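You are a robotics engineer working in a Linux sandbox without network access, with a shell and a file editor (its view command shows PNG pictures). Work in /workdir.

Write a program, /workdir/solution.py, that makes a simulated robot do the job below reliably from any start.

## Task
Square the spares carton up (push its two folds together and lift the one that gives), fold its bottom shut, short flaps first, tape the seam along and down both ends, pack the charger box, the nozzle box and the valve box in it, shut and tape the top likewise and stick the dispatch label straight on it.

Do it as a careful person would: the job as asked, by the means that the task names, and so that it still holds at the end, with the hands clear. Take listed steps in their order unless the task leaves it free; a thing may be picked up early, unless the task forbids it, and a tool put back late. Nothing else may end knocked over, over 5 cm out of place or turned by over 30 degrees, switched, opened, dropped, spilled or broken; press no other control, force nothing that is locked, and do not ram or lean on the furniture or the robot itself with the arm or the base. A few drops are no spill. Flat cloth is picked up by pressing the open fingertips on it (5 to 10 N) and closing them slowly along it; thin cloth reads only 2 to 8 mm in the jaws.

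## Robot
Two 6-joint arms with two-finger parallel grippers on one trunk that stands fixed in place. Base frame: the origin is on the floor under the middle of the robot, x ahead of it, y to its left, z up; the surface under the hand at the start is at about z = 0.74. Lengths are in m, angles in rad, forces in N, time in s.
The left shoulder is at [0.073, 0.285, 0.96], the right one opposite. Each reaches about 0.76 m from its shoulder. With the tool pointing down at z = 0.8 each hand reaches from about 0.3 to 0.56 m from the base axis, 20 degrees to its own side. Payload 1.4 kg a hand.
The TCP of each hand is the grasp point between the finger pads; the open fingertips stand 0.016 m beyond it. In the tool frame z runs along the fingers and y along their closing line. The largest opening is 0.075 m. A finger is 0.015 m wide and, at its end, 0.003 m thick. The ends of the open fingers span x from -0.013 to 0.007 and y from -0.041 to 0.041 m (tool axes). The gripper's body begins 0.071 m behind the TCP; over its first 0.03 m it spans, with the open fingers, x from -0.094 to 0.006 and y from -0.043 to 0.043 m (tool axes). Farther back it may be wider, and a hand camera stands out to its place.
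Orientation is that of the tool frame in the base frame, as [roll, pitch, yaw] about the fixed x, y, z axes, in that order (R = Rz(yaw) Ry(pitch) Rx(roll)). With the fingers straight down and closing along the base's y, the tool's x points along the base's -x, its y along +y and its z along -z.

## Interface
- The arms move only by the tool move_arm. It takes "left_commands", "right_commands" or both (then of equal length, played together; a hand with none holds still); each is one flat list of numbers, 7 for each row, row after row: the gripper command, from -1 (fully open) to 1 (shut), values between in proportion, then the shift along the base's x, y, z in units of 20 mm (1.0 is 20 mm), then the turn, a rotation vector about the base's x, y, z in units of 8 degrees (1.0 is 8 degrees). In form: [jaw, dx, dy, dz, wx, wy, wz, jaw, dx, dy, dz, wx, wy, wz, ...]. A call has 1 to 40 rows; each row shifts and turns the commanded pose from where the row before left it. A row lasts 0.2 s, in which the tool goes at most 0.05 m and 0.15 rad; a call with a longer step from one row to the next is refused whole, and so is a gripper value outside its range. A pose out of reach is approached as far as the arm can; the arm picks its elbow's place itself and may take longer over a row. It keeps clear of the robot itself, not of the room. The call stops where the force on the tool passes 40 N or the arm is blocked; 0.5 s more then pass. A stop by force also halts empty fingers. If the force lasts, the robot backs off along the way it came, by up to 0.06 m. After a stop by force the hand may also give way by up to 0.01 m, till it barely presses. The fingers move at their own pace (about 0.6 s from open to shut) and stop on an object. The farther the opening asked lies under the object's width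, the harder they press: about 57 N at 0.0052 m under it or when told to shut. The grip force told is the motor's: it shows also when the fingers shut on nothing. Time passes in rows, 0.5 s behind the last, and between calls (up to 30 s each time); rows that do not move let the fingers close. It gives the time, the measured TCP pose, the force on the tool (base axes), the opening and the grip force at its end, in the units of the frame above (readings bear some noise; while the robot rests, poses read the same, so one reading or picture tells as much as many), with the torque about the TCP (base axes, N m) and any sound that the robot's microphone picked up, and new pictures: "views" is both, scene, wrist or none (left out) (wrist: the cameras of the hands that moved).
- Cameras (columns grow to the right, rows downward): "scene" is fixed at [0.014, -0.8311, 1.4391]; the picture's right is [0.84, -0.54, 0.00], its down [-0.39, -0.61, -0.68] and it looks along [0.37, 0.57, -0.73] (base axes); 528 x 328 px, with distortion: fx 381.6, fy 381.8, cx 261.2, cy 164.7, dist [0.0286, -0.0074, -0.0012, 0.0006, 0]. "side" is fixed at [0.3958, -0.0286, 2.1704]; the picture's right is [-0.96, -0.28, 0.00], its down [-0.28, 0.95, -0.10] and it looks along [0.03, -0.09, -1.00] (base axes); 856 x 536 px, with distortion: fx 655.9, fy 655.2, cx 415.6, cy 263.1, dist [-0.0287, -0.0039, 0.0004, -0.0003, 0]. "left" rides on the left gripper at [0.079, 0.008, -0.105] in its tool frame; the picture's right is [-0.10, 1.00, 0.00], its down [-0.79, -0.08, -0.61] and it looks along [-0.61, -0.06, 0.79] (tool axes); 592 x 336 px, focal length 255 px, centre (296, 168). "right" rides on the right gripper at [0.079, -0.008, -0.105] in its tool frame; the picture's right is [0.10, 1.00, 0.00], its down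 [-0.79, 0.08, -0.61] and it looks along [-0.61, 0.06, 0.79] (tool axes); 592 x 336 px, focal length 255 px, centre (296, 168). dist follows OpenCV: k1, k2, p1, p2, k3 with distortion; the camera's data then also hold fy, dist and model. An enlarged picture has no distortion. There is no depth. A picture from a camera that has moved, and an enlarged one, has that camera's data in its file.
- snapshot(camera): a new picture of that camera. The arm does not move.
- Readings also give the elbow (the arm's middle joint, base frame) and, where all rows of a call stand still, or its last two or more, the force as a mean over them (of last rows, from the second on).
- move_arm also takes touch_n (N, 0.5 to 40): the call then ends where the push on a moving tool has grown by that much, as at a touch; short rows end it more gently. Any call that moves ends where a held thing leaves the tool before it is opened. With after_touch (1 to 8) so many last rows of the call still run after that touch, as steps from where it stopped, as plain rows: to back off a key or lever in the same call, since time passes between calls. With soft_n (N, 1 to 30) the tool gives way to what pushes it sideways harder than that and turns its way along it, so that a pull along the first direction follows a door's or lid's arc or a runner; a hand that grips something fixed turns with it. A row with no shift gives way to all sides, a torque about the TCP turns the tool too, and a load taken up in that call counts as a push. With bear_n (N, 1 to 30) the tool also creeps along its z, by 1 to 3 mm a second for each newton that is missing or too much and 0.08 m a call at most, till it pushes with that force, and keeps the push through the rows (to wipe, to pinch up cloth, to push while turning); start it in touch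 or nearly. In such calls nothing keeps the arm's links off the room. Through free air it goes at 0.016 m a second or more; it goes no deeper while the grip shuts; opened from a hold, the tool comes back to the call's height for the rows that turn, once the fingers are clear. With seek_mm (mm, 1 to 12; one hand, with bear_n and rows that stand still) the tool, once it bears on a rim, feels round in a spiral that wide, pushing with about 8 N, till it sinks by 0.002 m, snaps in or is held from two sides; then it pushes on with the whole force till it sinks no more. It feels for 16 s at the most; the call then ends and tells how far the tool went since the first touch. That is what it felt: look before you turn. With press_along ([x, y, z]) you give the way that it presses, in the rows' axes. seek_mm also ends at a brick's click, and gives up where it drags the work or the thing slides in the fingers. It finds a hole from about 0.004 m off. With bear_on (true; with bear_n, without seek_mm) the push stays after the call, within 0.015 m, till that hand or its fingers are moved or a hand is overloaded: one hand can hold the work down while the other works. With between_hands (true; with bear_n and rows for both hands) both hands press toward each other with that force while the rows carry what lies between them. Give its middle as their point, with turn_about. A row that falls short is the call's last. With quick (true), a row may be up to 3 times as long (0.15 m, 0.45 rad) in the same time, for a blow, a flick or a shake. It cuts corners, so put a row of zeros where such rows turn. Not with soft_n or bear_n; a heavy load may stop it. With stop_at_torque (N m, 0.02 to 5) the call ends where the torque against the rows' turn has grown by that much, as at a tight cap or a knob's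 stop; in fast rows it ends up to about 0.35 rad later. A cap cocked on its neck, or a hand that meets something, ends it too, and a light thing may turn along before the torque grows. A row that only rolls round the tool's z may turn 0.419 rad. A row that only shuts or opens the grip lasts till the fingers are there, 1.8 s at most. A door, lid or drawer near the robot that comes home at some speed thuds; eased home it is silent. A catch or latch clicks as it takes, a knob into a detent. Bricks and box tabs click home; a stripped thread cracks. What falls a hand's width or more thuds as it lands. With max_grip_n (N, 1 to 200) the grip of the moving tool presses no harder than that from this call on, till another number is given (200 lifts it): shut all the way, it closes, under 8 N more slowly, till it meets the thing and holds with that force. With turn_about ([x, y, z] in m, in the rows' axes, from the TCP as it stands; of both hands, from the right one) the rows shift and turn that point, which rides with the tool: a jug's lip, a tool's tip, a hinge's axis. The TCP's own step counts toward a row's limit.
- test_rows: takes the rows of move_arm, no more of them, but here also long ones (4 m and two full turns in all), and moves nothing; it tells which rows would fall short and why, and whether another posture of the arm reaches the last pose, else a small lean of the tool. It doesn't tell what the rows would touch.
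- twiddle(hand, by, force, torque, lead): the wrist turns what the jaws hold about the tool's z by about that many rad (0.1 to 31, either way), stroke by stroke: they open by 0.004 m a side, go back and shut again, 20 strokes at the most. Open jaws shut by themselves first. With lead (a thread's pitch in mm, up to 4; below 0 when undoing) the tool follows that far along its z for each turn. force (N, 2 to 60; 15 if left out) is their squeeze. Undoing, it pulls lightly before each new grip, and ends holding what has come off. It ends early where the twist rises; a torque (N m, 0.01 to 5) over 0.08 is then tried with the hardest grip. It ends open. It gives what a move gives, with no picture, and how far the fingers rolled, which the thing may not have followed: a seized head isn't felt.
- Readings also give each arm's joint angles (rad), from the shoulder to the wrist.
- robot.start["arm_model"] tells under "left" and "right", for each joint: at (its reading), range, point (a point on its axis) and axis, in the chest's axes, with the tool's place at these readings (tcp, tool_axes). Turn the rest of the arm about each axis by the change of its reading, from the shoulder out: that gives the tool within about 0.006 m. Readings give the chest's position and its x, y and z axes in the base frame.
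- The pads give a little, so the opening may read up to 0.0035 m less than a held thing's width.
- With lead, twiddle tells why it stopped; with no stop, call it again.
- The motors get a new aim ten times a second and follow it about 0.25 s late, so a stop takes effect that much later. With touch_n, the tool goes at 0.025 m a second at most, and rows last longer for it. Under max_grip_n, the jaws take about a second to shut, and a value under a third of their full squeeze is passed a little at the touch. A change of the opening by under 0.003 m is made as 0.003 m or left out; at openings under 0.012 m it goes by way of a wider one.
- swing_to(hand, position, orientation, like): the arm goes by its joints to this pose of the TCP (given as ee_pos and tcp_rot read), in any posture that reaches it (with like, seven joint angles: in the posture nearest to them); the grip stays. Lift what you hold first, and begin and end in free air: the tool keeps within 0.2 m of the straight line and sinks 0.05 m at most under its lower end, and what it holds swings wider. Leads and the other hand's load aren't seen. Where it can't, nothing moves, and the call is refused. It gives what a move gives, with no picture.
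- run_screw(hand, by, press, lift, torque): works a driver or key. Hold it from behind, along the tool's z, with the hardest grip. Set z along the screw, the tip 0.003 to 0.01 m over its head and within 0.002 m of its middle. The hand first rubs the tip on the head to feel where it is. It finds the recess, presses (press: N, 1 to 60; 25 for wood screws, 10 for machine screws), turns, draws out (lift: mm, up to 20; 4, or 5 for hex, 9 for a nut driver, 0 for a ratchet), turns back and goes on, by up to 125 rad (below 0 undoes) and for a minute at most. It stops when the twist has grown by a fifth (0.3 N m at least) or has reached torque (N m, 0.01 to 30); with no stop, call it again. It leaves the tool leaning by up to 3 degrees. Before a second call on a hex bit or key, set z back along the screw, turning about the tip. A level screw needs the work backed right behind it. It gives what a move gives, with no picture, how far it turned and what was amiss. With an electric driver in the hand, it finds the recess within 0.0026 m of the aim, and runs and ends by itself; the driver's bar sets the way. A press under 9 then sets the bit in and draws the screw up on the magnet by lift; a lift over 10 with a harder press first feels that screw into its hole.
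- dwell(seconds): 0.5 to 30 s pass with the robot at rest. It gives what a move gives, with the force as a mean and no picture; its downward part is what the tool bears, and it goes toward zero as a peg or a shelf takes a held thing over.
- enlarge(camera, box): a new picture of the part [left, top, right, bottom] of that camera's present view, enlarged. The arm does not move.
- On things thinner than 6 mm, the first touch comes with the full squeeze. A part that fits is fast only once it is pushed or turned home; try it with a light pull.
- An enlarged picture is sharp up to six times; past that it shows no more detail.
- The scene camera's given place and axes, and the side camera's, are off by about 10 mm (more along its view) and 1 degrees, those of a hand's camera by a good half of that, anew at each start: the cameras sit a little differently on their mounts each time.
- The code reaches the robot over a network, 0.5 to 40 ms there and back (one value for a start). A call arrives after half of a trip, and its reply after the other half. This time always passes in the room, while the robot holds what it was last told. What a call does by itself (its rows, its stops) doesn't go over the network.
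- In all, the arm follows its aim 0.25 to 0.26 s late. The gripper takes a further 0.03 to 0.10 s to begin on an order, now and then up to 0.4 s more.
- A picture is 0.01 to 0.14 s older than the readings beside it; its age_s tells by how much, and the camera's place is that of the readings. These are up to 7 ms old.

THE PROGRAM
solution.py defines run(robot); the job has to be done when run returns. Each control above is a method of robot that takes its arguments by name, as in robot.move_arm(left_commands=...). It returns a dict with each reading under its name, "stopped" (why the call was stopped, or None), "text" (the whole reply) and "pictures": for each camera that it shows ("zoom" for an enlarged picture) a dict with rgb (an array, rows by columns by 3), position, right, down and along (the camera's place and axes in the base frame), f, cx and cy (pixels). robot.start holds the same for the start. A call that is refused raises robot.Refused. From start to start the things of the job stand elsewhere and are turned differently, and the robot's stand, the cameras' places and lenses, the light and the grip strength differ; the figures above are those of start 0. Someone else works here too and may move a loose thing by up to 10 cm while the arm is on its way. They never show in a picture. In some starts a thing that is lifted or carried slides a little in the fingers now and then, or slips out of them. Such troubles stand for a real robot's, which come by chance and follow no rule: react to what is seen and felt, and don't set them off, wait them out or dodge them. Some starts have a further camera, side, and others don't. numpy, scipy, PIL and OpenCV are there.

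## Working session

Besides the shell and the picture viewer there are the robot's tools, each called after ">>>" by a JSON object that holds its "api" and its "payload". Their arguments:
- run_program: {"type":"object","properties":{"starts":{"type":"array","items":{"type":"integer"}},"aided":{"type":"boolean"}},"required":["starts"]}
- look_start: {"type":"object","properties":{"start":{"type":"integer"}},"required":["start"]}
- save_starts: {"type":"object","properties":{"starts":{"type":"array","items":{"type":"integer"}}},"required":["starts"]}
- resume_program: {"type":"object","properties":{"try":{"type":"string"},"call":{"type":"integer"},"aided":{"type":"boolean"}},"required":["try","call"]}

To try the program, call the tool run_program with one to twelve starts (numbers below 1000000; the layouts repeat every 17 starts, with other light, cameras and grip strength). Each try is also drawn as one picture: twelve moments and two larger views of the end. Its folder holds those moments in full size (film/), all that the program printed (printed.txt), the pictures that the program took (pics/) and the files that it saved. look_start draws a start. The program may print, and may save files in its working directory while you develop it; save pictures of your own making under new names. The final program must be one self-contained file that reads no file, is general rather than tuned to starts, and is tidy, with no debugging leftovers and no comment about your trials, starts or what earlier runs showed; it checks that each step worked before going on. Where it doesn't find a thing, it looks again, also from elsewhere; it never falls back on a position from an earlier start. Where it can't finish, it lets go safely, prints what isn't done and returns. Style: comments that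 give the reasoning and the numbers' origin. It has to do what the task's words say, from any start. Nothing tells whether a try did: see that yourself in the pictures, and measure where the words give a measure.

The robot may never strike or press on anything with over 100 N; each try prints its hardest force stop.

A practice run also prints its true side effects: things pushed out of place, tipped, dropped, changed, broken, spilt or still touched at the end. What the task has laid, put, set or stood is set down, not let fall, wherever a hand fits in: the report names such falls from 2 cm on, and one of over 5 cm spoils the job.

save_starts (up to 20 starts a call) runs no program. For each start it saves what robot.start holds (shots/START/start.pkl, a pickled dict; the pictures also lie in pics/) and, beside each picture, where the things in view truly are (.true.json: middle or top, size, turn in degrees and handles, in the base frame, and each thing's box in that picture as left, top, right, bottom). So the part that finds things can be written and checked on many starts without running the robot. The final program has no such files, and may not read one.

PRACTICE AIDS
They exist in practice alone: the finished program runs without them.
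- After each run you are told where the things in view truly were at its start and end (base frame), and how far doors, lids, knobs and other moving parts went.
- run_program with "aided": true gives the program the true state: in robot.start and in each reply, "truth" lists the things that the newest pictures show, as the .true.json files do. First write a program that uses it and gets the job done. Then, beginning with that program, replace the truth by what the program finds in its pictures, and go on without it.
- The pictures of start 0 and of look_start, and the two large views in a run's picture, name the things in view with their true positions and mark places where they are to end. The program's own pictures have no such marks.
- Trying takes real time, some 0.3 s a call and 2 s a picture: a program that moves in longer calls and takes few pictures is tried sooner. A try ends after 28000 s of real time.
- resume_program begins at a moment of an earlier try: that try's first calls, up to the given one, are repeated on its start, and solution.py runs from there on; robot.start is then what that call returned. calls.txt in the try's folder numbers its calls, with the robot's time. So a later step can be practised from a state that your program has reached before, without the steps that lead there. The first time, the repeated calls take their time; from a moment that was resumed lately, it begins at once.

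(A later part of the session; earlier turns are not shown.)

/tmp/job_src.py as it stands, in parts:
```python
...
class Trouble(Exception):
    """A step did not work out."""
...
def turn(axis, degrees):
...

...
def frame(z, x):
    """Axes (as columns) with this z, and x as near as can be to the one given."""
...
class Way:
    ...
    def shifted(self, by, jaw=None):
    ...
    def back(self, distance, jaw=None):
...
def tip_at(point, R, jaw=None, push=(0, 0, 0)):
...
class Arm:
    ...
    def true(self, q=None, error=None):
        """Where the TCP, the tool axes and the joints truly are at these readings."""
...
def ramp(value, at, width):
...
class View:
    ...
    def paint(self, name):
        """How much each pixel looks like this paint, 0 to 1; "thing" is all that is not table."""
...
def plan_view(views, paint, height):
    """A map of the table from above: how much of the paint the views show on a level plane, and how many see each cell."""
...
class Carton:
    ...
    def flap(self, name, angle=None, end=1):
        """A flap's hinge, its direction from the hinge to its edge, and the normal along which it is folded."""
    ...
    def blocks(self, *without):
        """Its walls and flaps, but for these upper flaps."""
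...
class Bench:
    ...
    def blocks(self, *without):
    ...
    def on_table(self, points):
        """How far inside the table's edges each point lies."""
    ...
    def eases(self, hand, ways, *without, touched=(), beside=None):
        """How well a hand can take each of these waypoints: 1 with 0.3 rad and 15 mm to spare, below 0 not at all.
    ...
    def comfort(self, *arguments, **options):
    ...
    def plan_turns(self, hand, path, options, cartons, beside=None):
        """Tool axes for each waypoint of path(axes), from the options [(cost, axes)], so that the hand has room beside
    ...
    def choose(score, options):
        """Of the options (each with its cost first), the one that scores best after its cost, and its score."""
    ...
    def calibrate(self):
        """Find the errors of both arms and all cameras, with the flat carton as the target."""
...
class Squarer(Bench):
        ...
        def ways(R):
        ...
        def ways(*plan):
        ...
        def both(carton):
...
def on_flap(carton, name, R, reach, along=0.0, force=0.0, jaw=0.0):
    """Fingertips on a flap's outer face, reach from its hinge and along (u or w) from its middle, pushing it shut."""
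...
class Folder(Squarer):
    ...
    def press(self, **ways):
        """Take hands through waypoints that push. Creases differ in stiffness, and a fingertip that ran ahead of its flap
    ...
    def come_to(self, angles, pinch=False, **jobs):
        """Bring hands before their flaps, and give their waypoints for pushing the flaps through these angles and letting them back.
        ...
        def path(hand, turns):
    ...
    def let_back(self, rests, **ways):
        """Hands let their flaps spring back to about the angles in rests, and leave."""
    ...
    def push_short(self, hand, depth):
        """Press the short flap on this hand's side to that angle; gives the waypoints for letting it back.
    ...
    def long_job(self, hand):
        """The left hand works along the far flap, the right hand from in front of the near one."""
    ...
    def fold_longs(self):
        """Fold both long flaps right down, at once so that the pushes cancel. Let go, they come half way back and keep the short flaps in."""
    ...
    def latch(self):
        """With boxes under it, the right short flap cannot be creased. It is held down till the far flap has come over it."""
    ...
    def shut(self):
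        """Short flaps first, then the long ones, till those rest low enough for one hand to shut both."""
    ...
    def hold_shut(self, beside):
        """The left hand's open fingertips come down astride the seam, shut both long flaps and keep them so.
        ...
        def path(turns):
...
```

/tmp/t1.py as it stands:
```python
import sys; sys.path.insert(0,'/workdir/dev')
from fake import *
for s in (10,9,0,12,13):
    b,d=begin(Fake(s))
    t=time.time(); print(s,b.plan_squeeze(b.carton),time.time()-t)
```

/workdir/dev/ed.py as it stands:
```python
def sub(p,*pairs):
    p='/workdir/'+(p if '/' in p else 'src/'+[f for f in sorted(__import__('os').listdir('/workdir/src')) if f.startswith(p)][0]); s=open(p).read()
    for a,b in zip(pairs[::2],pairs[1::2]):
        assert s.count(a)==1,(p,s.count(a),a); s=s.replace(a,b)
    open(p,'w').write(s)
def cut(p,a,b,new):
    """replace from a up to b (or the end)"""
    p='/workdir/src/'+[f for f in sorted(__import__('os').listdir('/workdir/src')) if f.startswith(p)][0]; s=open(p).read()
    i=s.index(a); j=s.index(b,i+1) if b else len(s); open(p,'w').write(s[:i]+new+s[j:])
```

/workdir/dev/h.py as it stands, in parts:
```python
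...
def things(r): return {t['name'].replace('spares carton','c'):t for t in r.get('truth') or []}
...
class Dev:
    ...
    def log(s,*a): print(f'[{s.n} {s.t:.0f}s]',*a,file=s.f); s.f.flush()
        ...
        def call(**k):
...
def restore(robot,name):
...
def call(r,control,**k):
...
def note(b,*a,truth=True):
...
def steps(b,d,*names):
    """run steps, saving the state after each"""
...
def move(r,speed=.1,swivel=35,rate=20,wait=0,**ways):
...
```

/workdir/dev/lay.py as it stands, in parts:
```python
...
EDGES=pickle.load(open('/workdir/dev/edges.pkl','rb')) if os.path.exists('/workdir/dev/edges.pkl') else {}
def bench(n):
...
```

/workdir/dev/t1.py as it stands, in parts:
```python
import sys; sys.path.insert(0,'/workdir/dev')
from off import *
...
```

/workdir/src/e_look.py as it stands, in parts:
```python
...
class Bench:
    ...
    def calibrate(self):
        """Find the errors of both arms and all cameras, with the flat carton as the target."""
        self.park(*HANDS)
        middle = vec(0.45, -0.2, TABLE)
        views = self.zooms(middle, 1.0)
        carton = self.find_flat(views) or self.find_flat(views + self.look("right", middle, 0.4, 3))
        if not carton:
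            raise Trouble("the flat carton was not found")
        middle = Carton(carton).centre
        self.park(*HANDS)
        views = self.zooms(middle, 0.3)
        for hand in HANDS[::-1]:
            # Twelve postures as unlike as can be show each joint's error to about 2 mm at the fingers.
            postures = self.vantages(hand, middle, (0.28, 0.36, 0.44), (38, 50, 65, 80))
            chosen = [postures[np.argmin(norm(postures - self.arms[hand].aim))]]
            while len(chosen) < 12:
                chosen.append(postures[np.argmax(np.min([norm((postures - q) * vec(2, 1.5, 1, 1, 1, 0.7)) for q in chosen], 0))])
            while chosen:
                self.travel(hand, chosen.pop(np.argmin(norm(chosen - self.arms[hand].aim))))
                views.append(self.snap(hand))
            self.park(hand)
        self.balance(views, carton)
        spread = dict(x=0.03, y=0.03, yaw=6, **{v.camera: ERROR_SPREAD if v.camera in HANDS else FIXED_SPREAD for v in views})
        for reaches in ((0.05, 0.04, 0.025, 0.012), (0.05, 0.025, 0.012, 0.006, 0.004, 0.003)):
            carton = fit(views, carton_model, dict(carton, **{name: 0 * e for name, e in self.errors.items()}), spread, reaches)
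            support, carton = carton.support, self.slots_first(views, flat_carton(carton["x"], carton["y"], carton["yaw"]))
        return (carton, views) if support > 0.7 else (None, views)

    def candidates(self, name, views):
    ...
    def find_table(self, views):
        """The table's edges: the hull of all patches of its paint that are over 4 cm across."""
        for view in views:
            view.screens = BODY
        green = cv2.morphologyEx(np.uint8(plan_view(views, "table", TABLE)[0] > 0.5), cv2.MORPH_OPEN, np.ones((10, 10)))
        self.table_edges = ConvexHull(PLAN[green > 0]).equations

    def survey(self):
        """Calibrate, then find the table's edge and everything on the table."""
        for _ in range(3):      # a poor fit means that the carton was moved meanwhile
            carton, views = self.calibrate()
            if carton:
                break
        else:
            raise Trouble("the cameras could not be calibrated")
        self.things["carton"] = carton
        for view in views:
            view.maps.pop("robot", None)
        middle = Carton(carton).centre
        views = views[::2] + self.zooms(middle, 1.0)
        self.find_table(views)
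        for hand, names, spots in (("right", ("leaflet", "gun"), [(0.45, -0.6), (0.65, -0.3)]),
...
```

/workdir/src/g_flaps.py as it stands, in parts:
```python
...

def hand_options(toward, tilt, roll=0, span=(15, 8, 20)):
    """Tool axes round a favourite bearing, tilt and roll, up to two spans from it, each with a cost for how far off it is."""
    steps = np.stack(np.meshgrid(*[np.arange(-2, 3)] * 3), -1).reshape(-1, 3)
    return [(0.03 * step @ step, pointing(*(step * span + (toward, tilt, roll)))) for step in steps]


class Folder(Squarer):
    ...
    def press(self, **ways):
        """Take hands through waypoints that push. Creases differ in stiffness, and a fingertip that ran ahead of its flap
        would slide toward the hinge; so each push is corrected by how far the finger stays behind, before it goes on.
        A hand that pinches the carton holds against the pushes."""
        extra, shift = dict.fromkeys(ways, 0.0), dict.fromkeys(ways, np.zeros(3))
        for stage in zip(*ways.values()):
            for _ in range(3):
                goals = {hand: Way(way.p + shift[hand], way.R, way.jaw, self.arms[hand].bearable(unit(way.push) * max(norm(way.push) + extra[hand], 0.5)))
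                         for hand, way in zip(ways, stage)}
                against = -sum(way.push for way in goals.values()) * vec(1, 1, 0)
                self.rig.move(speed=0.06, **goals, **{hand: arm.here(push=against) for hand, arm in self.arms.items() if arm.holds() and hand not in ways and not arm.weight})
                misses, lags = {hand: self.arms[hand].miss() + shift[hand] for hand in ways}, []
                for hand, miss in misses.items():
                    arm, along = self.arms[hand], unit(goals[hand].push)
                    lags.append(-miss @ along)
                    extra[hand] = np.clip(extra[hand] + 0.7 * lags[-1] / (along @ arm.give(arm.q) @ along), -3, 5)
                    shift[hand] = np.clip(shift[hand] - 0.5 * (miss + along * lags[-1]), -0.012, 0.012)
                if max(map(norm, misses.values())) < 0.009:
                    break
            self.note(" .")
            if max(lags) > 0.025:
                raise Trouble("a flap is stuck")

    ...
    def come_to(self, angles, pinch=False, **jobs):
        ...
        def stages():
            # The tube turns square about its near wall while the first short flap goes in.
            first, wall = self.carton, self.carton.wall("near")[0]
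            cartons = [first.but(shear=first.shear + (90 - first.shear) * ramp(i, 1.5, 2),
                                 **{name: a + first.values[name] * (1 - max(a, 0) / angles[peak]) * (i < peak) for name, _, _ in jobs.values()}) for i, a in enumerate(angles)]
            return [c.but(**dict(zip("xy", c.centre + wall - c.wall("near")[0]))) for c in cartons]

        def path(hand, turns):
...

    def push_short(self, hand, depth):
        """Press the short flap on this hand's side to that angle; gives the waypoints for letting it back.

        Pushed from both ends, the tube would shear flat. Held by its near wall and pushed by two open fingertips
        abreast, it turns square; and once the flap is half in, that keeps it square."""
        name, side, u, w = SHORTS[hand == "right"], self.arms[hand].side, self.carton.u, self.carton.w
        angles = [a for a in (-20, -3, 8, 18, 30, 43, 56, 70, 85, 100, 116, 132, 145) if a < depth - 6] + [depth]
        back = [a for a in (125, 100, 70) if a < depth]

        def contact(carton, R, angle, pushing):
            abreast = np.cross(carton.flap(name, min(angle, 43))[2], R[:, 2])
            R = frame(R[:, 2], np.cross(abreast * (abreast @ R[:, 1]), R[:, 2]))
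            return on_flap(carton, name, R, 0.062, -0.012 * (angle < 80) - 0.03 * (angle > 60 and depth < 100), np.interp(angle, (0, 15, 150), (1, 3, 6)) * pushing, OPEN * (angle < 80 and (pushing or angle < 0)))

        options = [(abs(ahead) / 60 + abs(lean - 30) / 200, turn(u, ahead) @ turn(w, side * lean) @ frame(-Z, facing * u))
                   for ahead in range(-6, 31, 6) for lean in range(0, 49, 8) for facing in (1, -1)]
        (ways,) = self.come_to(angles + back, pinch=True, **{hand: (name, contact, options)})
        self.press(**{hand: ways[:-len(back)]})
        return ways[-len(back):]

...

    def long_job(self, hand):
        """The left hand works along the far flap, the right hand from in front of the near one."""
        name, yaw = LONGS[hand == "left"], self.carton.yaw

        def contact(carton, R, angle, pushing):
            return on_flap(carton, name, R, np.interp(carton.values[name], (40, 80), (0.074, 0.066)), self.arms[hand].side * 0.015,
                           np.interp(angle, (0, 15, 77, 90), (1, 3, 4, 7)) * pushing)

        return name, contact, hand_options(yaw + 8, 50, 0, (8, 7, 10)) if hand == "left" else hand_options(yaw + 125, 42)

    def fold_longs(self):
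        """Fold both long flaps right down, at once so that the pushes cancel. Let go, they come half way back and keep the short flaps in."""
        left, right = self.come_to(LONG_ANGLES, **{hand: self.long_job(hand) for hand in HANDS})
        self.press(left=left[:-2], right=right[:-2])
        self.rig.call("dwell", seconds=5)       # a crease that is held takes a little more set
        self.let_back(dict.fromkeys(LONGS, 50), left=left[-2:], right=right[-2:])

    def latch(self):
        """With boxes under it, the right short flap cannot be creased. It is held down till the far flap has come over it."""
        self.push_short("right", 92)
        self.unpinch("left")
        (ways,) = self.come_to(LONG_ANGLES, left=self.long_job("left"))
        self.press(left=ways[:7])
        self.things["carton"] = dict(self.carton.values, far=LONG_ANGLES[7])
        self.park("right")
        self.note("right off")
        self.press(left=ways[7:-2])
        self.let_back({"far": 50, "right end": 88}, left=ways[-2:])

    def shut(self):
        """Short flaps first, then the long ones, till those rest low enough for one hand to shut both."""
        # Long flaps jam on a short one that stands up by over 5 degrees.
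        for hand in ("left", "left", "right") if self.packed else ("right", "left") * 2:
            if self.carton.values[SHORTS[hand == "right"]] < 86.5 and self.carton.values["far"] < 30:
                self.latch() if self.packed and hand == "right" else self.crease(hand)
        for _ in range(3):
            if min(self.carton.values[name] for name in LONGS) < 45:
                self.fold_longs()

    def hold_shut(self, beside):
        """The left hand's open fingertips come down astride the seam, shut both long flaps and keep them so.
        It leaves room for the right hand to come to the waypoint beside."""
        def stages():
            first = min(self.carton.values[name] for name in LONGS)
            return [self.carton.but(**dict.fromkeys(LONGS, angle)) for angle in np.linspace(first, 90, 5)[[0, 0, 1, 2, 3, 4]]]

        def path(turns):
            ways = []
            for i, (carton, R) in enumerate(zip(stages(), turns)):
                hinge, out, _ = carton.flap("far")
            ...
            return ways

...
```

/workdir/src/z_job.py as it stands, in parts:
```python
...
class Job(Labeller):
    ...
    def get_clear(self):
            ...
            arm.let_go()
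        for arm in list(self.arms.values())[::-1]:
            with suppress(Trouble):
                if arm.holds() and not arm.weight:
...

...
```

View /workdir/pics/a.png

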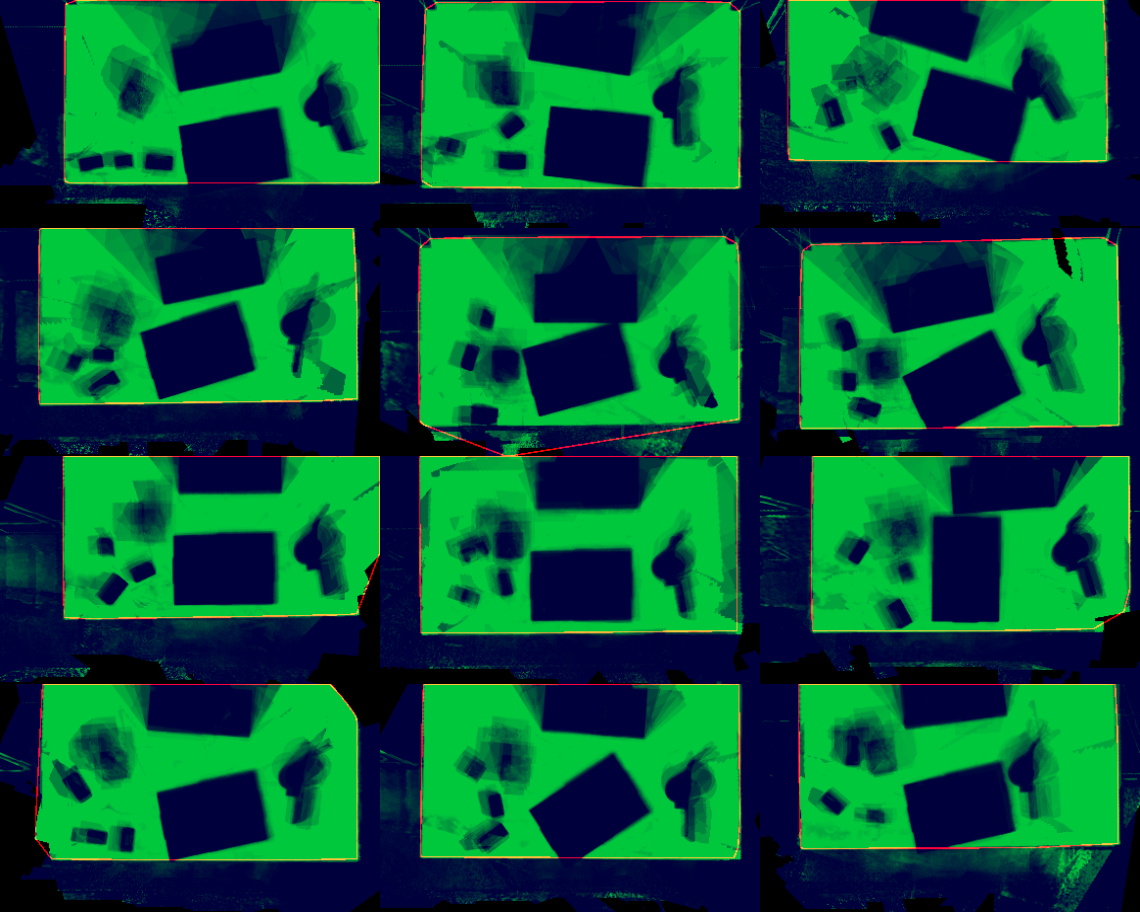

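```bash
cd /workdir && cat > /tmp/e1.py <<'E'
import sys; sys.path.insert(0,'/workdir/dev')
from ed import *
sub('e','''        """The table's edges: the hull of all patches of its paint that are over 4 cm across."""''',
'''        """The table's edges: the hull of the large patches of its paint. The floor shows greenish here and there, in small ones."""''',
'''        green = cv2.morphologyEx(np.uint8(plan_view(views, "table", TABLE)[0] > 0.5), cv2.MORPH_OPEN, np.ones((10, 10)))
        self.table_edges = ConvexHull(PLAN[green > 0]).equations
''','''        _, patch = cv2.connectedComponents(cv2.morphologyEx(np.uint8(plan_view(views, "table", TABLE)[0] > 0.7), cv2.MORPH_OPEN, np.ones((7, 7))))
        area = np.bincount(patch.ravel()) * CELL ** 2
        self.table_edges = ConvexHull(PLAN[(patch > 0) & (area[patch] > 0.04)]).equations
''',
'''        return (carton, views) if support > 0.7 else (None, views)
''','''        return support, carton, views
''',
'''        for _ in range(3):      # a poor fit means that the carton was moved meanwhile
            carton, views = self.calibrate()
            if carton:
                break
''','''        for enough in (0.7, 0.6, 0.5):      # a poor fit means that the carton was moved meanwhile, or that the light is bad
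            support, carton, views = self.calibrate()
            self.note("calibrated", support, truth=False)
            if support > enough:
                break
''')
E
python /tmp/e1.py; python dev/t1.py >/dev/null; python - <<'E'
import sys; sys.path.insert(0,'/workdir/dev')
from lay import *
for s,e in EDGES.items():
    b=Top.__new__(Top); b.table_edges=e
    print(s,[round(.3-b.on_table(vec(.3,y)),3) for y in(-.5,-.2,.1)],end='; ')
E
cat src/h_tape.py
```

```text
0 [0.222, 0.222, 0.222]; 1 [0.206, 0.206, 0.206]; 3 [0.31, 0.31, 0.31]; 5 [0.259, 0.256, 0.252]; 7 [0.176, 0.17, 0.17]; 8 [0.161, 0.156, 0.154]; 9 [0.314, 0.31, 0.307]; 10 [0.251, 0.248, 0.246]; 12 [0.256, 0.254, 0.254]; 13 [0.25, 0.251, 0.253]; 14 [0.258, 0.259, 0.26]; 16 [0.308, 0.303, 0.298]; 

# ---------------------------------------------------------------------------------------------
# Taping
# ---------------------------------------------------------------------------------------------

GUN_MIDDLE, GUN_WEIGHT = vec(0.015, 0, 0), 5.4
# For taping the gun is held near its middle, with the camera toward the nose; only so can the wrist take it over both ends.
TAPING = new_grasp(vec(-0.049, 0.0175, 0.002), np.eye(3))
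# For sliding it over the table, the hand is the other way round, and may lean to reach farther.
SHIFTING = [(abs(aside) / 30 + abs(slant - 25) / 60 - 4 * (along + 0.08), new_grasp(vec(along, 0.0175, 0.002), turn(X, aside) @ frame(vec(sin(slant), 0, cos(slant)), -X)))
            for along in (-0.08, -0.11, -0.135) for slant in (15, 25, 35) for aside in (0, -10, -20)]
# The roller's way from the right end over the top to the left end. Each station gives its middle's place (to the left of the
# top's middle, and above it), the gun's lean (0: nose down, 90: nose back along the seam), and the push (to the left, down).
# Tape sticks where the roller presses with 3 N. At 35 degrees back from a face, the blade cuts it.
END = LENGTH / 2 + BOARD + ROLLER_RADIUS
BEFORE = (-END - 0.03, -0.05, -12, 0, 0)
UP_THE_END = [(-END, -0.05, -12, 1, 0), (-END, -0.05, -12, 6.5, 0), (-END, -0.03, -9, 6.5, 0), (-END, -0.018, -5, 6, 0), (-END, -0.009, -2, 6, 0),
              (-END, -0.009, -2, 0.5, 0), (-END, 0.02, 2, 0, 0), (-0.114, 0.02, 5, 0, 0), (-0.114, 0.012, 5, 0, 1),
              *[(s, 0.012, 8, 0, 7.5) for s in (-0.114, -0.09, -0.06, -0.03)]]
DOWN_THE_END = [*[(s, 0.012, lean, 0, 7.5) for s, lean in ((-0.01, 18), (0.01, 28), (0.03, 38), (0.05, 47), (0.07, 55), (0.09, 62), (0.104, 66), (0.114, 68))],
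                (0.114, 0.012, 68, 0, 0.5), (END + 0.006, 0.016, 70, 0, 0), (END + 0.006, -0.008, 70, 0, 0), (END, -0.008, 70, -1, 0), (END, -0.008, 70, -6.5, 0),
                (END, -0.03, 67, -6.5, 0), (END, -0.057, 64, -6.5, 0)]
CUTTING = [(END, -0.057, lean, -4, 0) for lean in (55, 47, 41, 35)]


def apart(first, last):
    return vec(last["x"] - first["x"], last["y"] - first["y"], wrap(last["yaw"] - first["yaw"]))


def moved(values, by):
    return dict(x=values["x"] + by[0], y=values["y"] + by[1], yaw=values["yaw"] + by[2])


class Taper(Folder):
    """Works the tape gun with the right hand."""

    def carry_gun(self, grasp):
        arm, (origin, axes) = self.arms["right"], held(grasp)
        self.grasp = grasp
        arm.cargo = np.c_[origin + GUN_SPHERES[:, :3] @ axes.T, GUN_SPHERES[:, 3]]
        arm.weight, arm.weight_at, arm.point = GUN_WEIGHT, origin + axes @ GUN_MIDDLE, origin + axes @ ROLLER

    def station(self, along, height, lean, ahead, down):
        carton = self.carton
        axes = turn(carton.w, -lean) @ np.column_stack([-Z, -carton.u, carton.w])
        return holding(self.grasp, carton.top - carton.u * along + Z * height - axes @ ROLLER, axes, 0, -carton.u * ahead - Z * down)

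    def gun_ease(self, grasp, values):
        way = holding(grasp, *lying_gun(values), 0.06)
        return self.comfort("right", [way.back(0.07), way], "gun")

    def keep_home(self):
        """The gun belongs where it lay before the robot touched it; if someone else has moved it since, that place moves along."""
        now = self.things["gun"]
        self.gun_home, self.gun_left = moved(self.gun_home or now, apart(self.gun_left or now, now)), now

    def grip_gun(self, grasp):
        def way(distance):
            return holding(grasp, *lying_gun(self.things["gun"]), 0.06).back(distance)

        self.travel("right", way(0.07))
        self.glance("gun", "right")
        self.keep_home()
        self.gun_left = None
        self.rig.move(speed=0.06, right=way(0.03))
        self.rig.trim("right")
        self.rig.move(speed=0.05, right=way(0))
        if not 0.017 < self.rig.grip("right", 0) < 0.027:
            raise Trouble("the gun's handle was missed")

    def leave_gun(self, values):
        arm = self.arms["right"]
        arm.let_go()
        self.things["gun"], self.taken = values, None
        self.rig.move(right=arm.here())
        self.rig.grip("right", 0.06)
        self.rig.move(right=arm.here().back(0.07))
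        self.refresh("gun")
        self.keep_home()

    def shift_gun(self, goal):
        """Slide the gun over the table to another place."""
        (grasp,), ease = self.choose(lambda grasp: min(self.gun_ease(grasp, values) for values in (self.things["gun"], goal)), SHIFTING)
        self.note("shifting", grasp["at"][0], grasp["tool"][:, 2], ease, truth=False)
        self.grip_gun(grasp)
        first = self.things["gun"]
        self.rig.move(speed=0.06, swivel=20, right=[holding(grasp, *lying_gun(moved(first, share * apart(first, goal)))) for share in (0.33, 0.67, 1)])
        self.leave_gun(goal)

    def gun_place(self, sideways):
        """The nearest place, by one of these steps to the left, from which the gun can be taken for taping; and how well."""
        def score(goal):
            sweep = [b.corners() for f in (0.5, 1) for b in obstacle("gun", moved(first, f * apart(first, goal)))]
            return min(self.gun_ease(TAPING, goal), self.room(np.vstack(sweep), "gun") / 0.03, (self.on_table(vec(goal["x"], goal["y"])) - 0.1) / 0.05)

        first = self.things["gun"]
        (goal,), ease = self.choose(score, [(2 * np.hypot(dx, dy) + abs(twist) / 150, moved(first, (dx, dy, twist)))
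                                            for dx in (0, -0.04, -0.08, -0.12) for dy in sideways for twist in range(-20, 61, 10)])
        self.note("shift gun", np.array([goal[k] - first[k] for k in NEAR_SPREAD]), ease, truth=False)
        return goal

    def clear_gun(self):
        """The gun goes to 0.66 m on the right: clear of the flat carton and a hand, and still well on the table."""
        step = -0.66 - self.things["gun"]["y"]
        if step < -0.03:
            self.shift_gun(self.gun_place([step]))
        return step < -0.03

    def ready_gun(self):
        """Where the wrist cannot roll or reach as far as the taping grip needs, the gun is first shifted on the table."""
        self.park("left")
        self.refresh("gun")
        if self.gun_ease(TAPING, self.things["gun"]) < 0.3:
            self.shift_gun(self.gun_place((-0.04, 0, 0.04)))

    def tidy_gun(self):
        """Slide the gun back to where it belongs."""
        self.refresh("gun")
        self.keep_home()
        off = apart(self.things["gun"], self.gun_home)
        self.gun_tidy = norm(off[:2]) < 0.02 and abs(off[2]) < 10
        if not self.gun_tidy:
            self.shift_gun(self.gun_home)

    def take_gun(self):
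        self.grip_gun(TAPING)
        self.taken = "gun", "right", self.things.pop("gun"), None
        self.carry_gun(TAPING)
        self.rig.move(speed=0.06, right=self.arms["right"].here().shifted(Z * 0.07))

    def see_gun(self):
        self.carry_gun(self.see_held("right", self.grasp, gun_parts))

    def return_gun(self):
        origin, axes = lying_gun(self.taken[2])
        self.travel("right", holding(self.grasp, origin + Z * 0.07, axes))
        self.see_gun()
        self.rig.move(speed=0.06, right=holding(self.grasp, origin + Z * 0.012, axes))
        self.rig.trim("right")
        self.rig.move(speed=0.03, right=holding(self.grasp, origin - Z * 0.003, axes))
        self.leave_gun(self.taken[2])

    def roll(self, stations):
        """Take the roller through stations, while the left hand bears down on the carton and takes half of the sideways push.
        Where the roller presses, it shows how far the face lies from where it was thought; the later stations allow for that.
        Friction and the tape's pull hold the roller back, so its aim is moved on by as much as it stays behind."""
        (left, right), lead = self.arms.values(), np.zeros(3)
        for station in stations:
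            way = self.station(*station)
            free = np.array([d for d, force in zip((self.carton.u, Z), station[3:]) if not force])
            lead = lead @ free.T @ free
            for _ in range(4):
                self.rig.move(speed=0.04, swivel=20, right=Way(way.p + self.felt_off + lead, way.R, 0, right.bearable(way.push)),
                              left=left.here(push=left.bearable(vec(*-way.push[:2] / 2, -10))))
                miss = right.miss() + lead
                face = unit(way.push) * (miss @ unit(way.push)) if norm(way.push) > 5 else np.zeros(3)
                self.felt_off = np.clip(self.felt_off + face, -0.015, 0.015)
                if max(norm(free @ miss), norm(face)) < 0.004:
                    break
                lead = np.clip(lead - 0.7 * miss @ free.T @ free, -0.025, 0.025)
            self.note(" .", np.array(station), *[np.round(vec(-self.carton.u @ m, self.carton.w @ m, m[2]) * 1e3) for m in (miss, self.felt_off)], _, truth=False)
            if norm(miss) > 0.025 or norm(left.miss()) > 0.03 or not right.holds():
                raise Trouble("the roller is off its way")

    def feel_top(self):
        """The height of the top for the laden hand, by a touch with the roller beside the seam."""
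        right, way = self.arms["right"], self.station(-0.095, 0.012, 0, 0, 0).shifted(-0.06 * self.carton.w)
        self.travel("right", way.shifted(Z * 0.04))
        self.see_gun()
        way = self.station(-0.095, 0.012, 0, 0, 0).shifted(-0.06 * self.carton.w)
        self.rig.move(speed=0.05, right=[way, Way(way.p, way.R, 0, -5 * Z)], wait=0.2)
        self.felt_off = Z * np.clip(right.miss()[2], -0.015, 0.015)
        self.note("top", self.felt_off, truth=False)
        self.rig.move(right=[way, way.shifted(Z * 0.04)])

    def anchor(self, ways):
        """The left hand's shut fingertips on the far flap, out of the way of the gun as the right hand takes these waypoints."""
        carton = self.carton

        def way(along, R):
            return tip_at(carton.top + carton.u * along + carton.w * 0.062 + Z * 0.004, R, 0, -7 * Z)

        options = [(cost + abs(along + 0.05), along, R) for cost, R in hand_options(carton.yaw - 38, 55, -30, (10, 8, 15)) for along in (-0.07, -0.04)]
        best, ease = self.choose(lambda *o: self.comfort("left", [way(*o)] * len(ways), "carton", touched=carton.blocks(), beside=ways), options)
        self.note("anchor", best[0], wrap(bearing(best[1][:, 2]) - carton.yaw), ease, truth=False)
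        return way(*best)

    def tape(self):
        """Tape the seam in one stroke: up the right end, along the top and down the left end."""
        left, right = self.arms.values()
        self.ready_gun()
        self.carry_gun(TAPING)      # for planning only
        self.hold_shut(self.station(*UP_THE_END[-1]))
        right.let_go()
        self.take_gun()
        self.feel_top()
        self.travel("right", self.station(*BEFORE))
        self.see_gun()
        self.rig.move(right=self.station(*BEFORE))
        self.rig.trim("right")
        self.roll(UP_THE_END)
        self.note("up")
        anchor = self.anchor([self.station(*s) for s in DOWN_THE_END + CUTTING])
        self.rig.move(left=[left.here(), left.here().shifted(Z * 0.03), anchor.shifted(Z * 0.03), anchor.shifted(0), anchor])
        self.note("anchored")
        self.felt_off *= Z
        self.roll(DOWN_THE_END)
        self.rig.heard = ""
        for station in CUTTING:
            if "snap" not in self.rig.heard:
                self.roll([station])
        self.rig.move(speed=0.06, right=[right.here(), right.here().shifted(-0.025 * self.carton.u)])
        self.rig.move(left=[left.here(), left.here().shifted(Z * 0.05)])
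        self.note("taped")
        self.park("left")
        self.return_gun()

    def tape_seen(self, views):
        """How much redder than the card beside it the seam looks at best: at points along the top, and down each end.
        It is NaN where no view shows it."""
        carton = self.carton
        spots = [(carton.top + carton.u * s, Z) for s in np.arange(-0.11, 0.111, 0.01)] \
            + [(carton.top + side * carton.u * (LENGTH / 2 + BOARD) - Z * depth, side * carton.u) for side in (-1, 1) for depth in (0.015, 0.025, 0.035)]
        points, normals = map(np.array, zip(*spots))
        best = np.full(len(points), np.nan)
        for view in views:
            view.screens = self.blocks("carton")
            redness = cv2.GaussianBlur(np.log((view.rgb[..., 0] + 10.0) / (view.rgb[..., 2] + 10.0)), (0, 0), 1)
            for side in (-1, 1):
                pairs = points[:, None] + vec(0.008, 0.05)[:, None] * side * carton.w
                seen = view.sees(pairs).all(1) & ((unit(view.pose()[0] - points) * normals).sum(1) > 0.25)
                best = np.fmax(best, np.where(seen, sample(redness, view.project(pairs)) @ vec(1, -1), np.nan))
        return best

    def is_taped(self):
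        """Whether the long flaps are down, and tape shows all along the seam and 35 mm down both ends."""
        views = []
        for count in (1, 3):
            for hand, arm in self.arms.items():
                outward = self.carton.u * arm.side
                views += self.zooms(self.carton.centre, 0.25) + self.look(hand, self.carton.centre + outward * 0.1, 0.3, count, (25, 40, 55), outward)
            self.refit("carton", views)
            redder = self.tape_seen(views)
            self.note("tape", " ".join("%.0f" % (10 * v) for v in redder), truth=False)
            if (redder > 0.18).all():       # tape gives 0.3 to 0.7, bare card under 0.1
                break
        return not (redder <= 0.18).any() and min(self.carton.values[name] for name in LONGS) > 80

    def seal(self):
        """Tape the seam; if that leaves a gap, the next strip will go over this one."""
        self.tape()
        if not self.is_taped():
            raise Trouble("the tape has gaps")
        self.taped += 1
```

```bash
cd /workdir && cat > dev/t1.py <<'E'
import sys; sys.path.insert(0,'/workdir/dev')
from lay import *
b,d=bench(10)
for x,y,yaw in((.38,-.2,-62),(.4,-.2,-62),(.43,-.2,-62),(.42,-.26,-72),(.4,-.23,-62),(.44,-.26,-62)):
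    b.things['carton']=dict(b.things['carton'],x=x,y=y,yaw=yaw,lying=False,shear=90); c=b.carton; u,w=c.u,c.w; o=[]
    for reach in(-.025,0.01):
        opts=[(abs(ahead)/200+abs(lean-30)/200,ahead,lean,f) for ahead in range(-10,61,10) for lean in range(0,49,8) for f in(1,-1)]
        def sc(ahead,lean,f):
            R=turn(u,ahead)@turn(w,lean)@frame(-Z,f*u); way=job.on_flap(c,'right end',R,reach,0,3,OPEN)
            return b.comfort('right',[way,way.shifted(u*.025)],'carton',touched=c.blocks())
        r,e=b.choose(sc,opts); o.append((r,round(e,2)))
    print(x,y,yaw,o)
E
python dev/t1.py
```

```text
0.38 -0.2 -62 [([10, 16, -1], 0.81), ([20, 16, -1], 1.0)]
0.4 -0.2 -62 [([10, 8, -1], 0.77), ([30, 16, -1], 1.0)]
0.43 -0.2 -62 [([10, 8, -1], 0.77), ([30, 16, -1], 1.0)]
0.42 -0.26 -72 [([10, 8, -1], 0.77), ([30, 16, -1], 1.0)]
0.4 -0.23 -62 [([10, 8, -1], 0.77), ([30, 16, -1], 1.0)]
0.44 -0.26 -62 [([60, 16, -1], 0.82), ([50, 24, -1], 0.89)]
```

```bash
cd /workdir && cat > /tmp/e1.py <<'E'
import sys; sys.path.insert(0,'/workdir/dev')
from ed import *
cut('g','    def push_short(self','    def long_job(self','''    def short_job(self, hand, along, jaw=0):
        """Shut fingertips on the short flap on this hand's side, or open ones abreast."""
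        name, u, w = SHORTS[hand == "right"], self.carton.u, self.carton.w

        def contact(carton, R, angle, pushing):
            return on_flap(carton, name, R, 0.062, along, short_force(angle) * pushing, jaw)

        return name, contact, [(abs(ahead) / 60 + abs(lean - 30) / 200, turn(u, ahead) @ turn(w, self.arms[hand].side * lean) @ frame(-Z, facing * u))
                               for ahead in ([0] if jaw else range(-6, 31, 6)) for lean in range(0, 49, 8) for facing in (1, -1)]

    def tuck(self):
        """Fold the left short flap half in. Till then the tube shears at a touch, and the flap's corner would wedge against a long flap.
        So two open fingertips push abreast, while two more stand against the other end: that turns the tube square and keeps it so."""
        def stop(carton, R, angle, pushing):
            return on_flap(carton.but(**{"right end": 0}), "right end", R, -0.015, 0, max(short_force(angle) * cos(angle), 0.2) * pushing, OPEN) \\
                .shifted(carton.u * 0.02 * (angle < -10))

        left, right = self.come_to(short_angles(108), left=self.short_job("left", 0, OPEN), right=("left end", stop, self.short_job("right", 0)[2]))
        self.press(left=left[:-2], right=right[:-2])
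        self.let_back({"left end": 60}, left=left[-2:], right=[right[-1].shifted(self.carton.u * 0.02)])

    def crease(self, hand):
        """Press a short flap far into the carton, so that it stays down: a crease keeps 0.65 of a bend beyond 15 degrees."""
        name = SHORTS[hand == "right"]
        (ways,) = self.come_to(short_angles(156 + 2 * (self.carton.values[name] > 75)), pinch=True, **{hand: self.short_job(hand, -0.012)})
        self.press(**{hand: ways[:-3]})
        self.rig.call("dwell", seconds=3)
        self.let_back({name: 88}, **{hand: ways[-3:]})

''')
sub('g','''def hand_options(''','''def short_angles(depth):
    """A short flap's angles on the way to this depth, and back."""
    return [a for a in (-20, -3, 8, 18, 30, 43, 56, 70, 85, 100, 116, 132, 145) if a < depth - 6] + [depth] + [a for a in (125, 85, 50) if a < depth]


def short_force(angle):
    return np.interp(angle, (0, 15, 150), (1, 3, 6))


def hand_options(''',
'''        self.push_short("right", 92)
''','''        (ways,) = self.come_to(short_angles(92), pinch=True, right=self.short_job("right", -0.03))
        self.press(right=ways[:-2])
''',
'''            # The tube turns square about its near wall while the first short flap goes in.
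            first, wall = self.carton, self.carton.wall("near")[0]
            cartons = [first.but(shear=first.shear + (90 - first.shear) * ramp(i, 1.5, 2),
                                 **{name: a + first.values[name] * (1 - max(a, 0) / angles[peak]) * (i < peak) for name, _, _ in jobs.values()}) for i, a in enumerate(angles)]
            return [c.but(**dict(zip("xy", c.centre + wall - c.wall("near")[0]))) for c in cartons]
''','''            # The angles are for a flap that stands upright; one that leans gets there by a way of its own.
            first = self.carton
            return [first.but(shear=first.shear + (90 - first.shear) * ramp(i, 1.5, 2),
                              **{name: a + first.values[name] * (1 - max(a, 0) / angles[peak]) * (i < peak) for name, _, _ in jobs.values()})
                    for i, a in enumerate(angles)]
''',
'''            if max(lags) > 0.025:
''','''            if max(lags) > 0.025 or max(map(norm, misses.values())) > 0.035:
''')
cut('g','    def shut(self):','    def hold_shut(','''    def shut(self):
        """Short flaps first, then the long ones, till those rest low enough for one hand to shut both."""
        def angle(name):
            return self.carton.values[name]

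        if not self.carton.sealed and max(map(angle, SHORTS)) < 45:
            self.tuck()
        # Long flaps jam on a short one that stands up by over 5 degrees.
        for hand in ("left", "left", "right") if self.packed else HANDS * 2:
            if angle(SHORTS[hand == "right"]) < 86.5 and angle("far") < 30:
                self.latch() if self.packed and hand == "right" else self.crease(hand)
        if min(map(angle, SHORTS)) < 75:
            raise Trouble("a short flap did not stay down")
        for _ in range(3):
            if min(map(angle, LONGS)) < 45:
                self.fold_longs()

''')
# get_clear unloads both hands at once
sub('z','''        for arm in list(self.arms.values())[::-1]:
''','''        with suppress(Trouble):     # where they push against each other, both have to ease off at once
            self.rig.move(**{hand: Way(*arm.true()[:2]) for hand, arm in self.arms.items()})
        for arm in list(self.arms.values())[::-1]:
''')
E
python /tmp/e1.py; python dev/full.py 10 9 3 -v 2>&1 | grep -E '^==|plan (left|right)|pinch|trouble|bent|DONE shut'
```

```text
== 10 Rotation.from_matrix(R).as_rotvec()
    plan left 0/32 1.0
    plan right 143/9 0.592
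== 9 Rotation.from_matrix(R).as_rotvec()
    plan left 0/32 0/40 0.811
    plan right 124/14 0.616
== 3 Rotation.from_matrix(R).as_rotvec()
    plan left 0/32 0/40 0.94
    plan right 124/14 0.616
```

```bash
cd /workdir && cat > /tmp/e1.py <<'E'
import sys; sys.path.insert(0,'/workdir/dev')
from ed import *
cut('g','            return on_flap(carton.but(','        left, right = self.come_to(short_angles(108)','''            force = max(short_force(angle) * cos(angle), 0.2) * pushing
            return tip_at(carton.wall("right end")[0] + Z * 0.03 + carton.u * (0.006 if pushing else 0.026), R, OPEN, -carton.u * force)

''')
sub('g','right=[right[-1].shifted(self.carton.u * 0.02)])','right=right[-2:])')
E
python /tmp/e1.py; python dev/full.py 10 9 3 -v 2>&1 | grep -E '^==|plan (left|right)|pinch|trouble|bent|DONE shut' | cut -c1-100 | head -48
```

```text
== 10 [] sim 943 cpu 41
    plan left 0/32 1.0
    plan right 144/19 0.736
    plan left 0/32 0/24 0/15 0.68
    pinch [0.09, 0, -1] 0.226
    bent right 6 J4 ['come_to', 'travel']
    bent right 3 J4 ['let_back', 'unpinch']
    bent right 6 J4 ['let_back', 'unpinch']
    bent right 10 J4 ['let_back', 'unpinch']
    plan right 90/11 90/6 62/0 -0.123
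    pinch [-0.09, 50, -1] 1.0
    plan left 8/50 0.782
    plan right 125/42 125/49 125/57 0.815
    DONE shut 0
    plan left 0/32 0/24 0/15 0.766
    pinch [0.09, -10, -1] 0.808
    plan right 62/0 0.658
    pinch [-0.09, 60, -1] 1.0
    plan left 8/50 0/57 0/64 -8/64 0.352 r miss[0 0 0] felt[ 0  0 -5]
    plan left 8/50 0.751
    plan right 140/42 140/50 0.762
    DONE shut 1
== 9 [] sim 982 cpu 43
    plan left 0/32 0/40 0.811
    plan right 90/6 143/9 0.457
    plan left 0/40 0/32 0/24 0.27
    pinch [0.09, 0, -1] 0.293
    bent right 7 J4 ['come_to', 'travel']
    bent right 4 J4 ['let_back', 'unpinch']
    bent right 7 J4 ['let_back', 'unpinch']
    bent right 11 J4 ['let_back', 'unpinch']
    plan right 90/18 90/11 90/6 62/0 -0.123
    pinch [-0.09, 60, -1] 1.0
    plan left 8/57 8/50 0.755
    plan right 125/42 125/49 125/57 0.762
    DONE shut 0
    plan left 0/32 0/24 0/15 0.766
    pinch [0.09, -10, -1] 0.808
    plan right 62/0 0.658
    pinch [-0.09, 60, -1] 1.0
    plan left 8/50 0/57 0/64 -8/64 0.303 r miss[0 0 0] felt[ 0  0 -5]
    plan left 8/50 0.719
    plan right 140/42 140/50 0.762
    DONE shut 1
== 3 [] sim 969 cpu 38
    plan left 0/32 0/40 0.94
    plan right 132/23 0.833
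    plan left 0/40 0/32 0/24 0.27
```

```bash
cd /workdir && cat > dev/t1.py <<'E'
import sys; sys.path.insert(0,'/workdir/dev')
from lay import *
b,d=bench(10)
for x,y,yaw in((.4,-.2,-62),(.38,-.2,-62),(.43,-.2,-62)):
    b.things['carton']=dict(b.things['carton'],x=x,y=y,yaw=yaw,lying=False,shear=90,**{'left end':88,'far':-8}); c=b.carton; u,w=c.u,c.w
    for along in(-.012,0):
      name,contact,opts=b.short_job('right',along); o=[]
      for a in(-20,30,85,116,132,145,156):
        cc=c.but(**{name:a}); W=[contact(cc,R,a,True) for _,R in opts]; e=b.eases('right',W,'carton',touched=cc.blocks()); i=e.argmax()
        o.append('%d: %.2f'%(a,e[i])+(' '+why(b,'right',[W[i]],'carton',touched=cc.blocks()) if e[i]<.4 else ''))
      print(x,along,*o)
E
python dev/t1.py
```

```text
0.4 -0.012 -20: 0.87 30: 1.00 85: 1.00 116: 1.00 132: 0.74 145: 0.60 156: 0.51
0.4 0 -20: 0.87 30: 1.00 85: 1.00 116: 1.00 132: 0.71 145: 0.63 156: 0.55
0.38 -0.012 -20: 0.88 30: 1.00 85: 1.00 116: 1.00 132: 0.78 145: 0.63 156: 0.54
0.38 0 -20: 0.87 30: 1.00 85: 1.00 116: 1.00 132: 0.75 145: 0.67 156: 0.58
0.43 -0.012 -20: 0.87 30: 1.00 85: 1.00 116: 1.00 132: 0.68 145: 0.55 156: 0.47
0.43 0 -20: 0.87 30: 1.00 85: 1.00 116: 1.00 132: 0.69 145: 0.58 156: 0.51
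```

```bash
cd /workdir && cat > dev/t1.py <<'E'
import sys; sys.path.insert(0,'/workdir/dev')
from lay import *
b,d=bench(10)
b.things['carton']=dict(b.things['carton'],x=.4,y=-.2,yaw=-62,lying=False,shear=90,**{'left end':88}); c=b.carton
name,contact,opts=b.short_job('right',-.012); A=job.short_angles(156); C=[c.but(**{name:a}) for a in A]
path=lambda T:[contact(k,R,a,0<i<=13) for i,(k,R,a) in enumerate(zip(C,T,A))]
T,e=b.plan_turns('right',path,opts,C)
for k,w,a in zip(C,path(T),A): print(a,np.round(b.eases('right',[w],'carton',touched=k.blocks()),2),why(b,'right',[w],'carton',touched=k.blocks()),np.round(w.R[:,0]@c.u))
E
python dev/t1.py
```

```text
-20 [0.76] J4 0.23 touch 9 -1.0
-3 [0.77] J4 0.23 touch 11 -1.0
8 [0.81] J4 0.24 touch 15 -1.0
18 [0.88] J4 0.26 touch 18 -1.0
30 [0.98] J4 0.29 touch 23 -1.0
43 [1.] J4 0.33 touch 29 -1.0
56 [0.83] J4 0.25 touch 34 -1.0
70 [1.] J4 0.31 touch 23 -1.0
85 [0.8] J4 0.24 touch 21 -1.0
100 [1.] J4 0.30 touch 13 -1.0
116 [1.] J4 0.37 touch 11 -1.0
132 [0.68] J4 0.42 touch 4 -1.0
145 [0.2] J4 0.45 touch -2 -1.0
156 [-0.12] J4 0.46 touch -7 -1.0
125 [1.] J4 0.40 touch 11 -1.0
85 [0.8] J4 0.24 touch 21 -1.0
50 [0.76] J4 0.23 touch 33 -1.0
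```

```bash
cd /workdir && cat > /tmp/e1.py <<'E'
import sys; sys.path.insert(0,'/workdir/dev')
from ed import *
sub('g','for lean in range(0, 49, 8) for facing','for lean in range(-16, 49, 8) for facing')
E
python /tmp/e1.py; python dev/t1.py | cut -c1-40 | tail -8 | tr '\n' ' '; cat > /tmp/body.txt <<'E'
b.shut()
E
dev/R 080_start5/state_121 'steps(b,d,"shut")'; cat > solution.py <<'E'
import sys; sys.path.insert(0,'/workdir/dev')
from h import *
def run(robot):
    s=os.getcwd().split('start')[-1]
    b,d=restore(robot,{'5':'080_start5/state_121.pkl','14':'080_start14/state_272.pkl'}[s])
    if s=='14':
        for k,g in zip(('left','right','scene','side'),((1.02,1,.92),(1.07,1,.89),(1.05,1,.89),(1.16,1,.84))): b.gains[k]=np.array(g)
    try: steps(b,d,'shut')
    except Trouble: pass
    except Exception: d.log(traceback.format_exc()[-900:])
E
```

```text
100 [1.] J6 0.30 touch 12 1.0 116 [0.98] J6 0.30 touch 11 1.0 132 [0.91] J6 0.27 touch 11 1.0 145 [0.79] J6 0.25 touch 5 1.0 156 [0.49] J6 0.22 touch 1 1.0 125 [0.95] J6 0.28 touch 12 1.0 85 [1.] J6 0.30 touch 15 1.0 50 [0.75] J4 0.23 touch 25 1.0 
```

>>> {"api": "resume_program", "payload": {"try": "080_start14", "call": 272, "aided": true}}

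```text
start 14: the program ran to its end; ended at 571 s after 55 calls; force stops 0; side effects: none; picture: runs/081_start14/film.png
truly, at the start (base frame, m): spares carton middle [0.398, -0.179, 0.742], turned -57.0 degrees; charger box middle [0.344, 0.135, 0.76], turned -53.0 degrees; spares carton inside top [0.361, -0.204, 0.828], turned -57.0 degrees; nozzle box middle [0.465, 0.128, 0.756], turned -168.0 degrees; valve box middle [0.6, 0.209, 0.758], turned 57.0 degrees; dispatch label middle [0.582, 0.055, 0.815], turned -94.0 degrees; spares carton left bottom flap middle [0.304, -0.2, 0.749], turned to 0.0 degrees (shut 90.0, open 0.0); spares carton left wall middle [0.379, -0.15, 0.749], turned to 2.0 degrees (shut 90.0, open 0.0); spares carton front bottom flap middle [0.32, -0.231, 0.742], turned to 0.0 degrees (shut 90.0, open 0.0); spares carton left top flap middle [0.454, -0.1, 0.749], turned to 0.0 degrees (shut 90.0, open 0.0); spares carton front top flap middle [0.477, -0.128, 0.742], turned to 0.0 degrees (shut 90.0, open 0.0); spares carton back bottom flap middle [0.414, -0.373, 0.752], turned to 0.0 degrees (shut 90.0, open 0.0); spares carton back wall middle [0.492, -0.321, 0.752], turned to 178.0 degrees (shut 90.0, open 0.0); spares carton back top flap middle [0.57, -0.269, 0.752], turned to 0.0 degrees (shut 90.0, open 0.0); label feeder middle [0.608, 0.053, 0.777], turned -94.0 degrees
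truly, at the end (base frame, m): spares carton middle [0.35, -0.274, 0.876], turned -21.0 degrees; charger box middle [0.344, 0.135, 0.76], turned -53.0 degrees; spares carton inside top [0.382, -0.194, 0.921], turned -21.0 degrees; nozzle box middle [0.465, 0.128, 0.756], turned -168.0 degrees; valve box middle [0.6, 0.209, 0.758], turned 57.0 degrees; dispatch label middle [0.582, 0.055, 0.815], turned -94.0 degrees; spares carton front bottom flap middle [0.35, -0.275, 0.97], turned to -1.4 degrees (shut 90.0, open 0.0); spares carton left bottom flap middle [0.307, -0.178, 0.966], turned to 1.4 degrees (shut 90.0, open 0.0); spares carton left wall middle [0.306, -0.177, 0.876], turned to 57.8 degrees (shut 90.0, open 0.0); spares carton back bottom flap middle [0.491, -0.161, 0.969], turned to -12.0 degrees (shut 90.0, open 0.0); spares carton right bottom flap middle [0.531, -0.267, 0.966], turned to 0.8 degrees (shut 90.0, open 0.0); spares carton front top flap middle [0.35, -0.273, 0.783], turned to 1.4 degrees (shut 90.0, open 0.0); spares carton left top flap middle [0.306, -0.177, 0.787], turned to 0.1 degrees (shut 90.0, open 0.0); spares carton back wall middle [0.488, -0.17, 0.876], turned to 122.2 degrees (shut 90.0, open 0.0); spares carton right wall middle [0.532, -0.267, 0.876], turned to 57.8 degrees (shut 90.0, open 0.0); spares carton back top flap middle [0.488, -0.17, 0.783], turned to 0.7 degrees (shut 90.0, open 0.0)
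truly, parts that move: spares carton left bottom flap turns from 90 (shut) to 0 (open) degrees: 0 at the start, 0 to 11.3 on the way, 1.4 at the end; spares carton left wall turns from 90 (shut) to 0 (open) degrees: 2 at the start, 2 to 135 on the way, 57.8 at the end; spares carton front bottom flap turns from 90 (shut) to 0 (open) degrees: 0 at the start, -5 to 1.9 on the way, -1.4 at the end; spares carton left top flap turns from 90 (shut) to 0 (open) degrees: 0 at the start, 0 to 0.3 on the way, 0.1 at the end; spares carton front top flap turns from 90 (shut) to 0 (open) degrees: 0 at the start, 0 to 4 on the way, 1.4 at the end; spares carton back bottom flap turns from 90 (shut) to 0 (open) degrees: 0 at the start, -28.1 to 0 on the way, -12 at the end; spares carton back wall turns from 90 (shut) to 0 (open) degrees: 178 at the start, 45 to 178 on the way, 122.2 at the end; spares carton back top flap turns from 90 (shut) to 0 (open) degrees: 0 at the start, 0 to 4.3 on the way, 0.7 at the end
```

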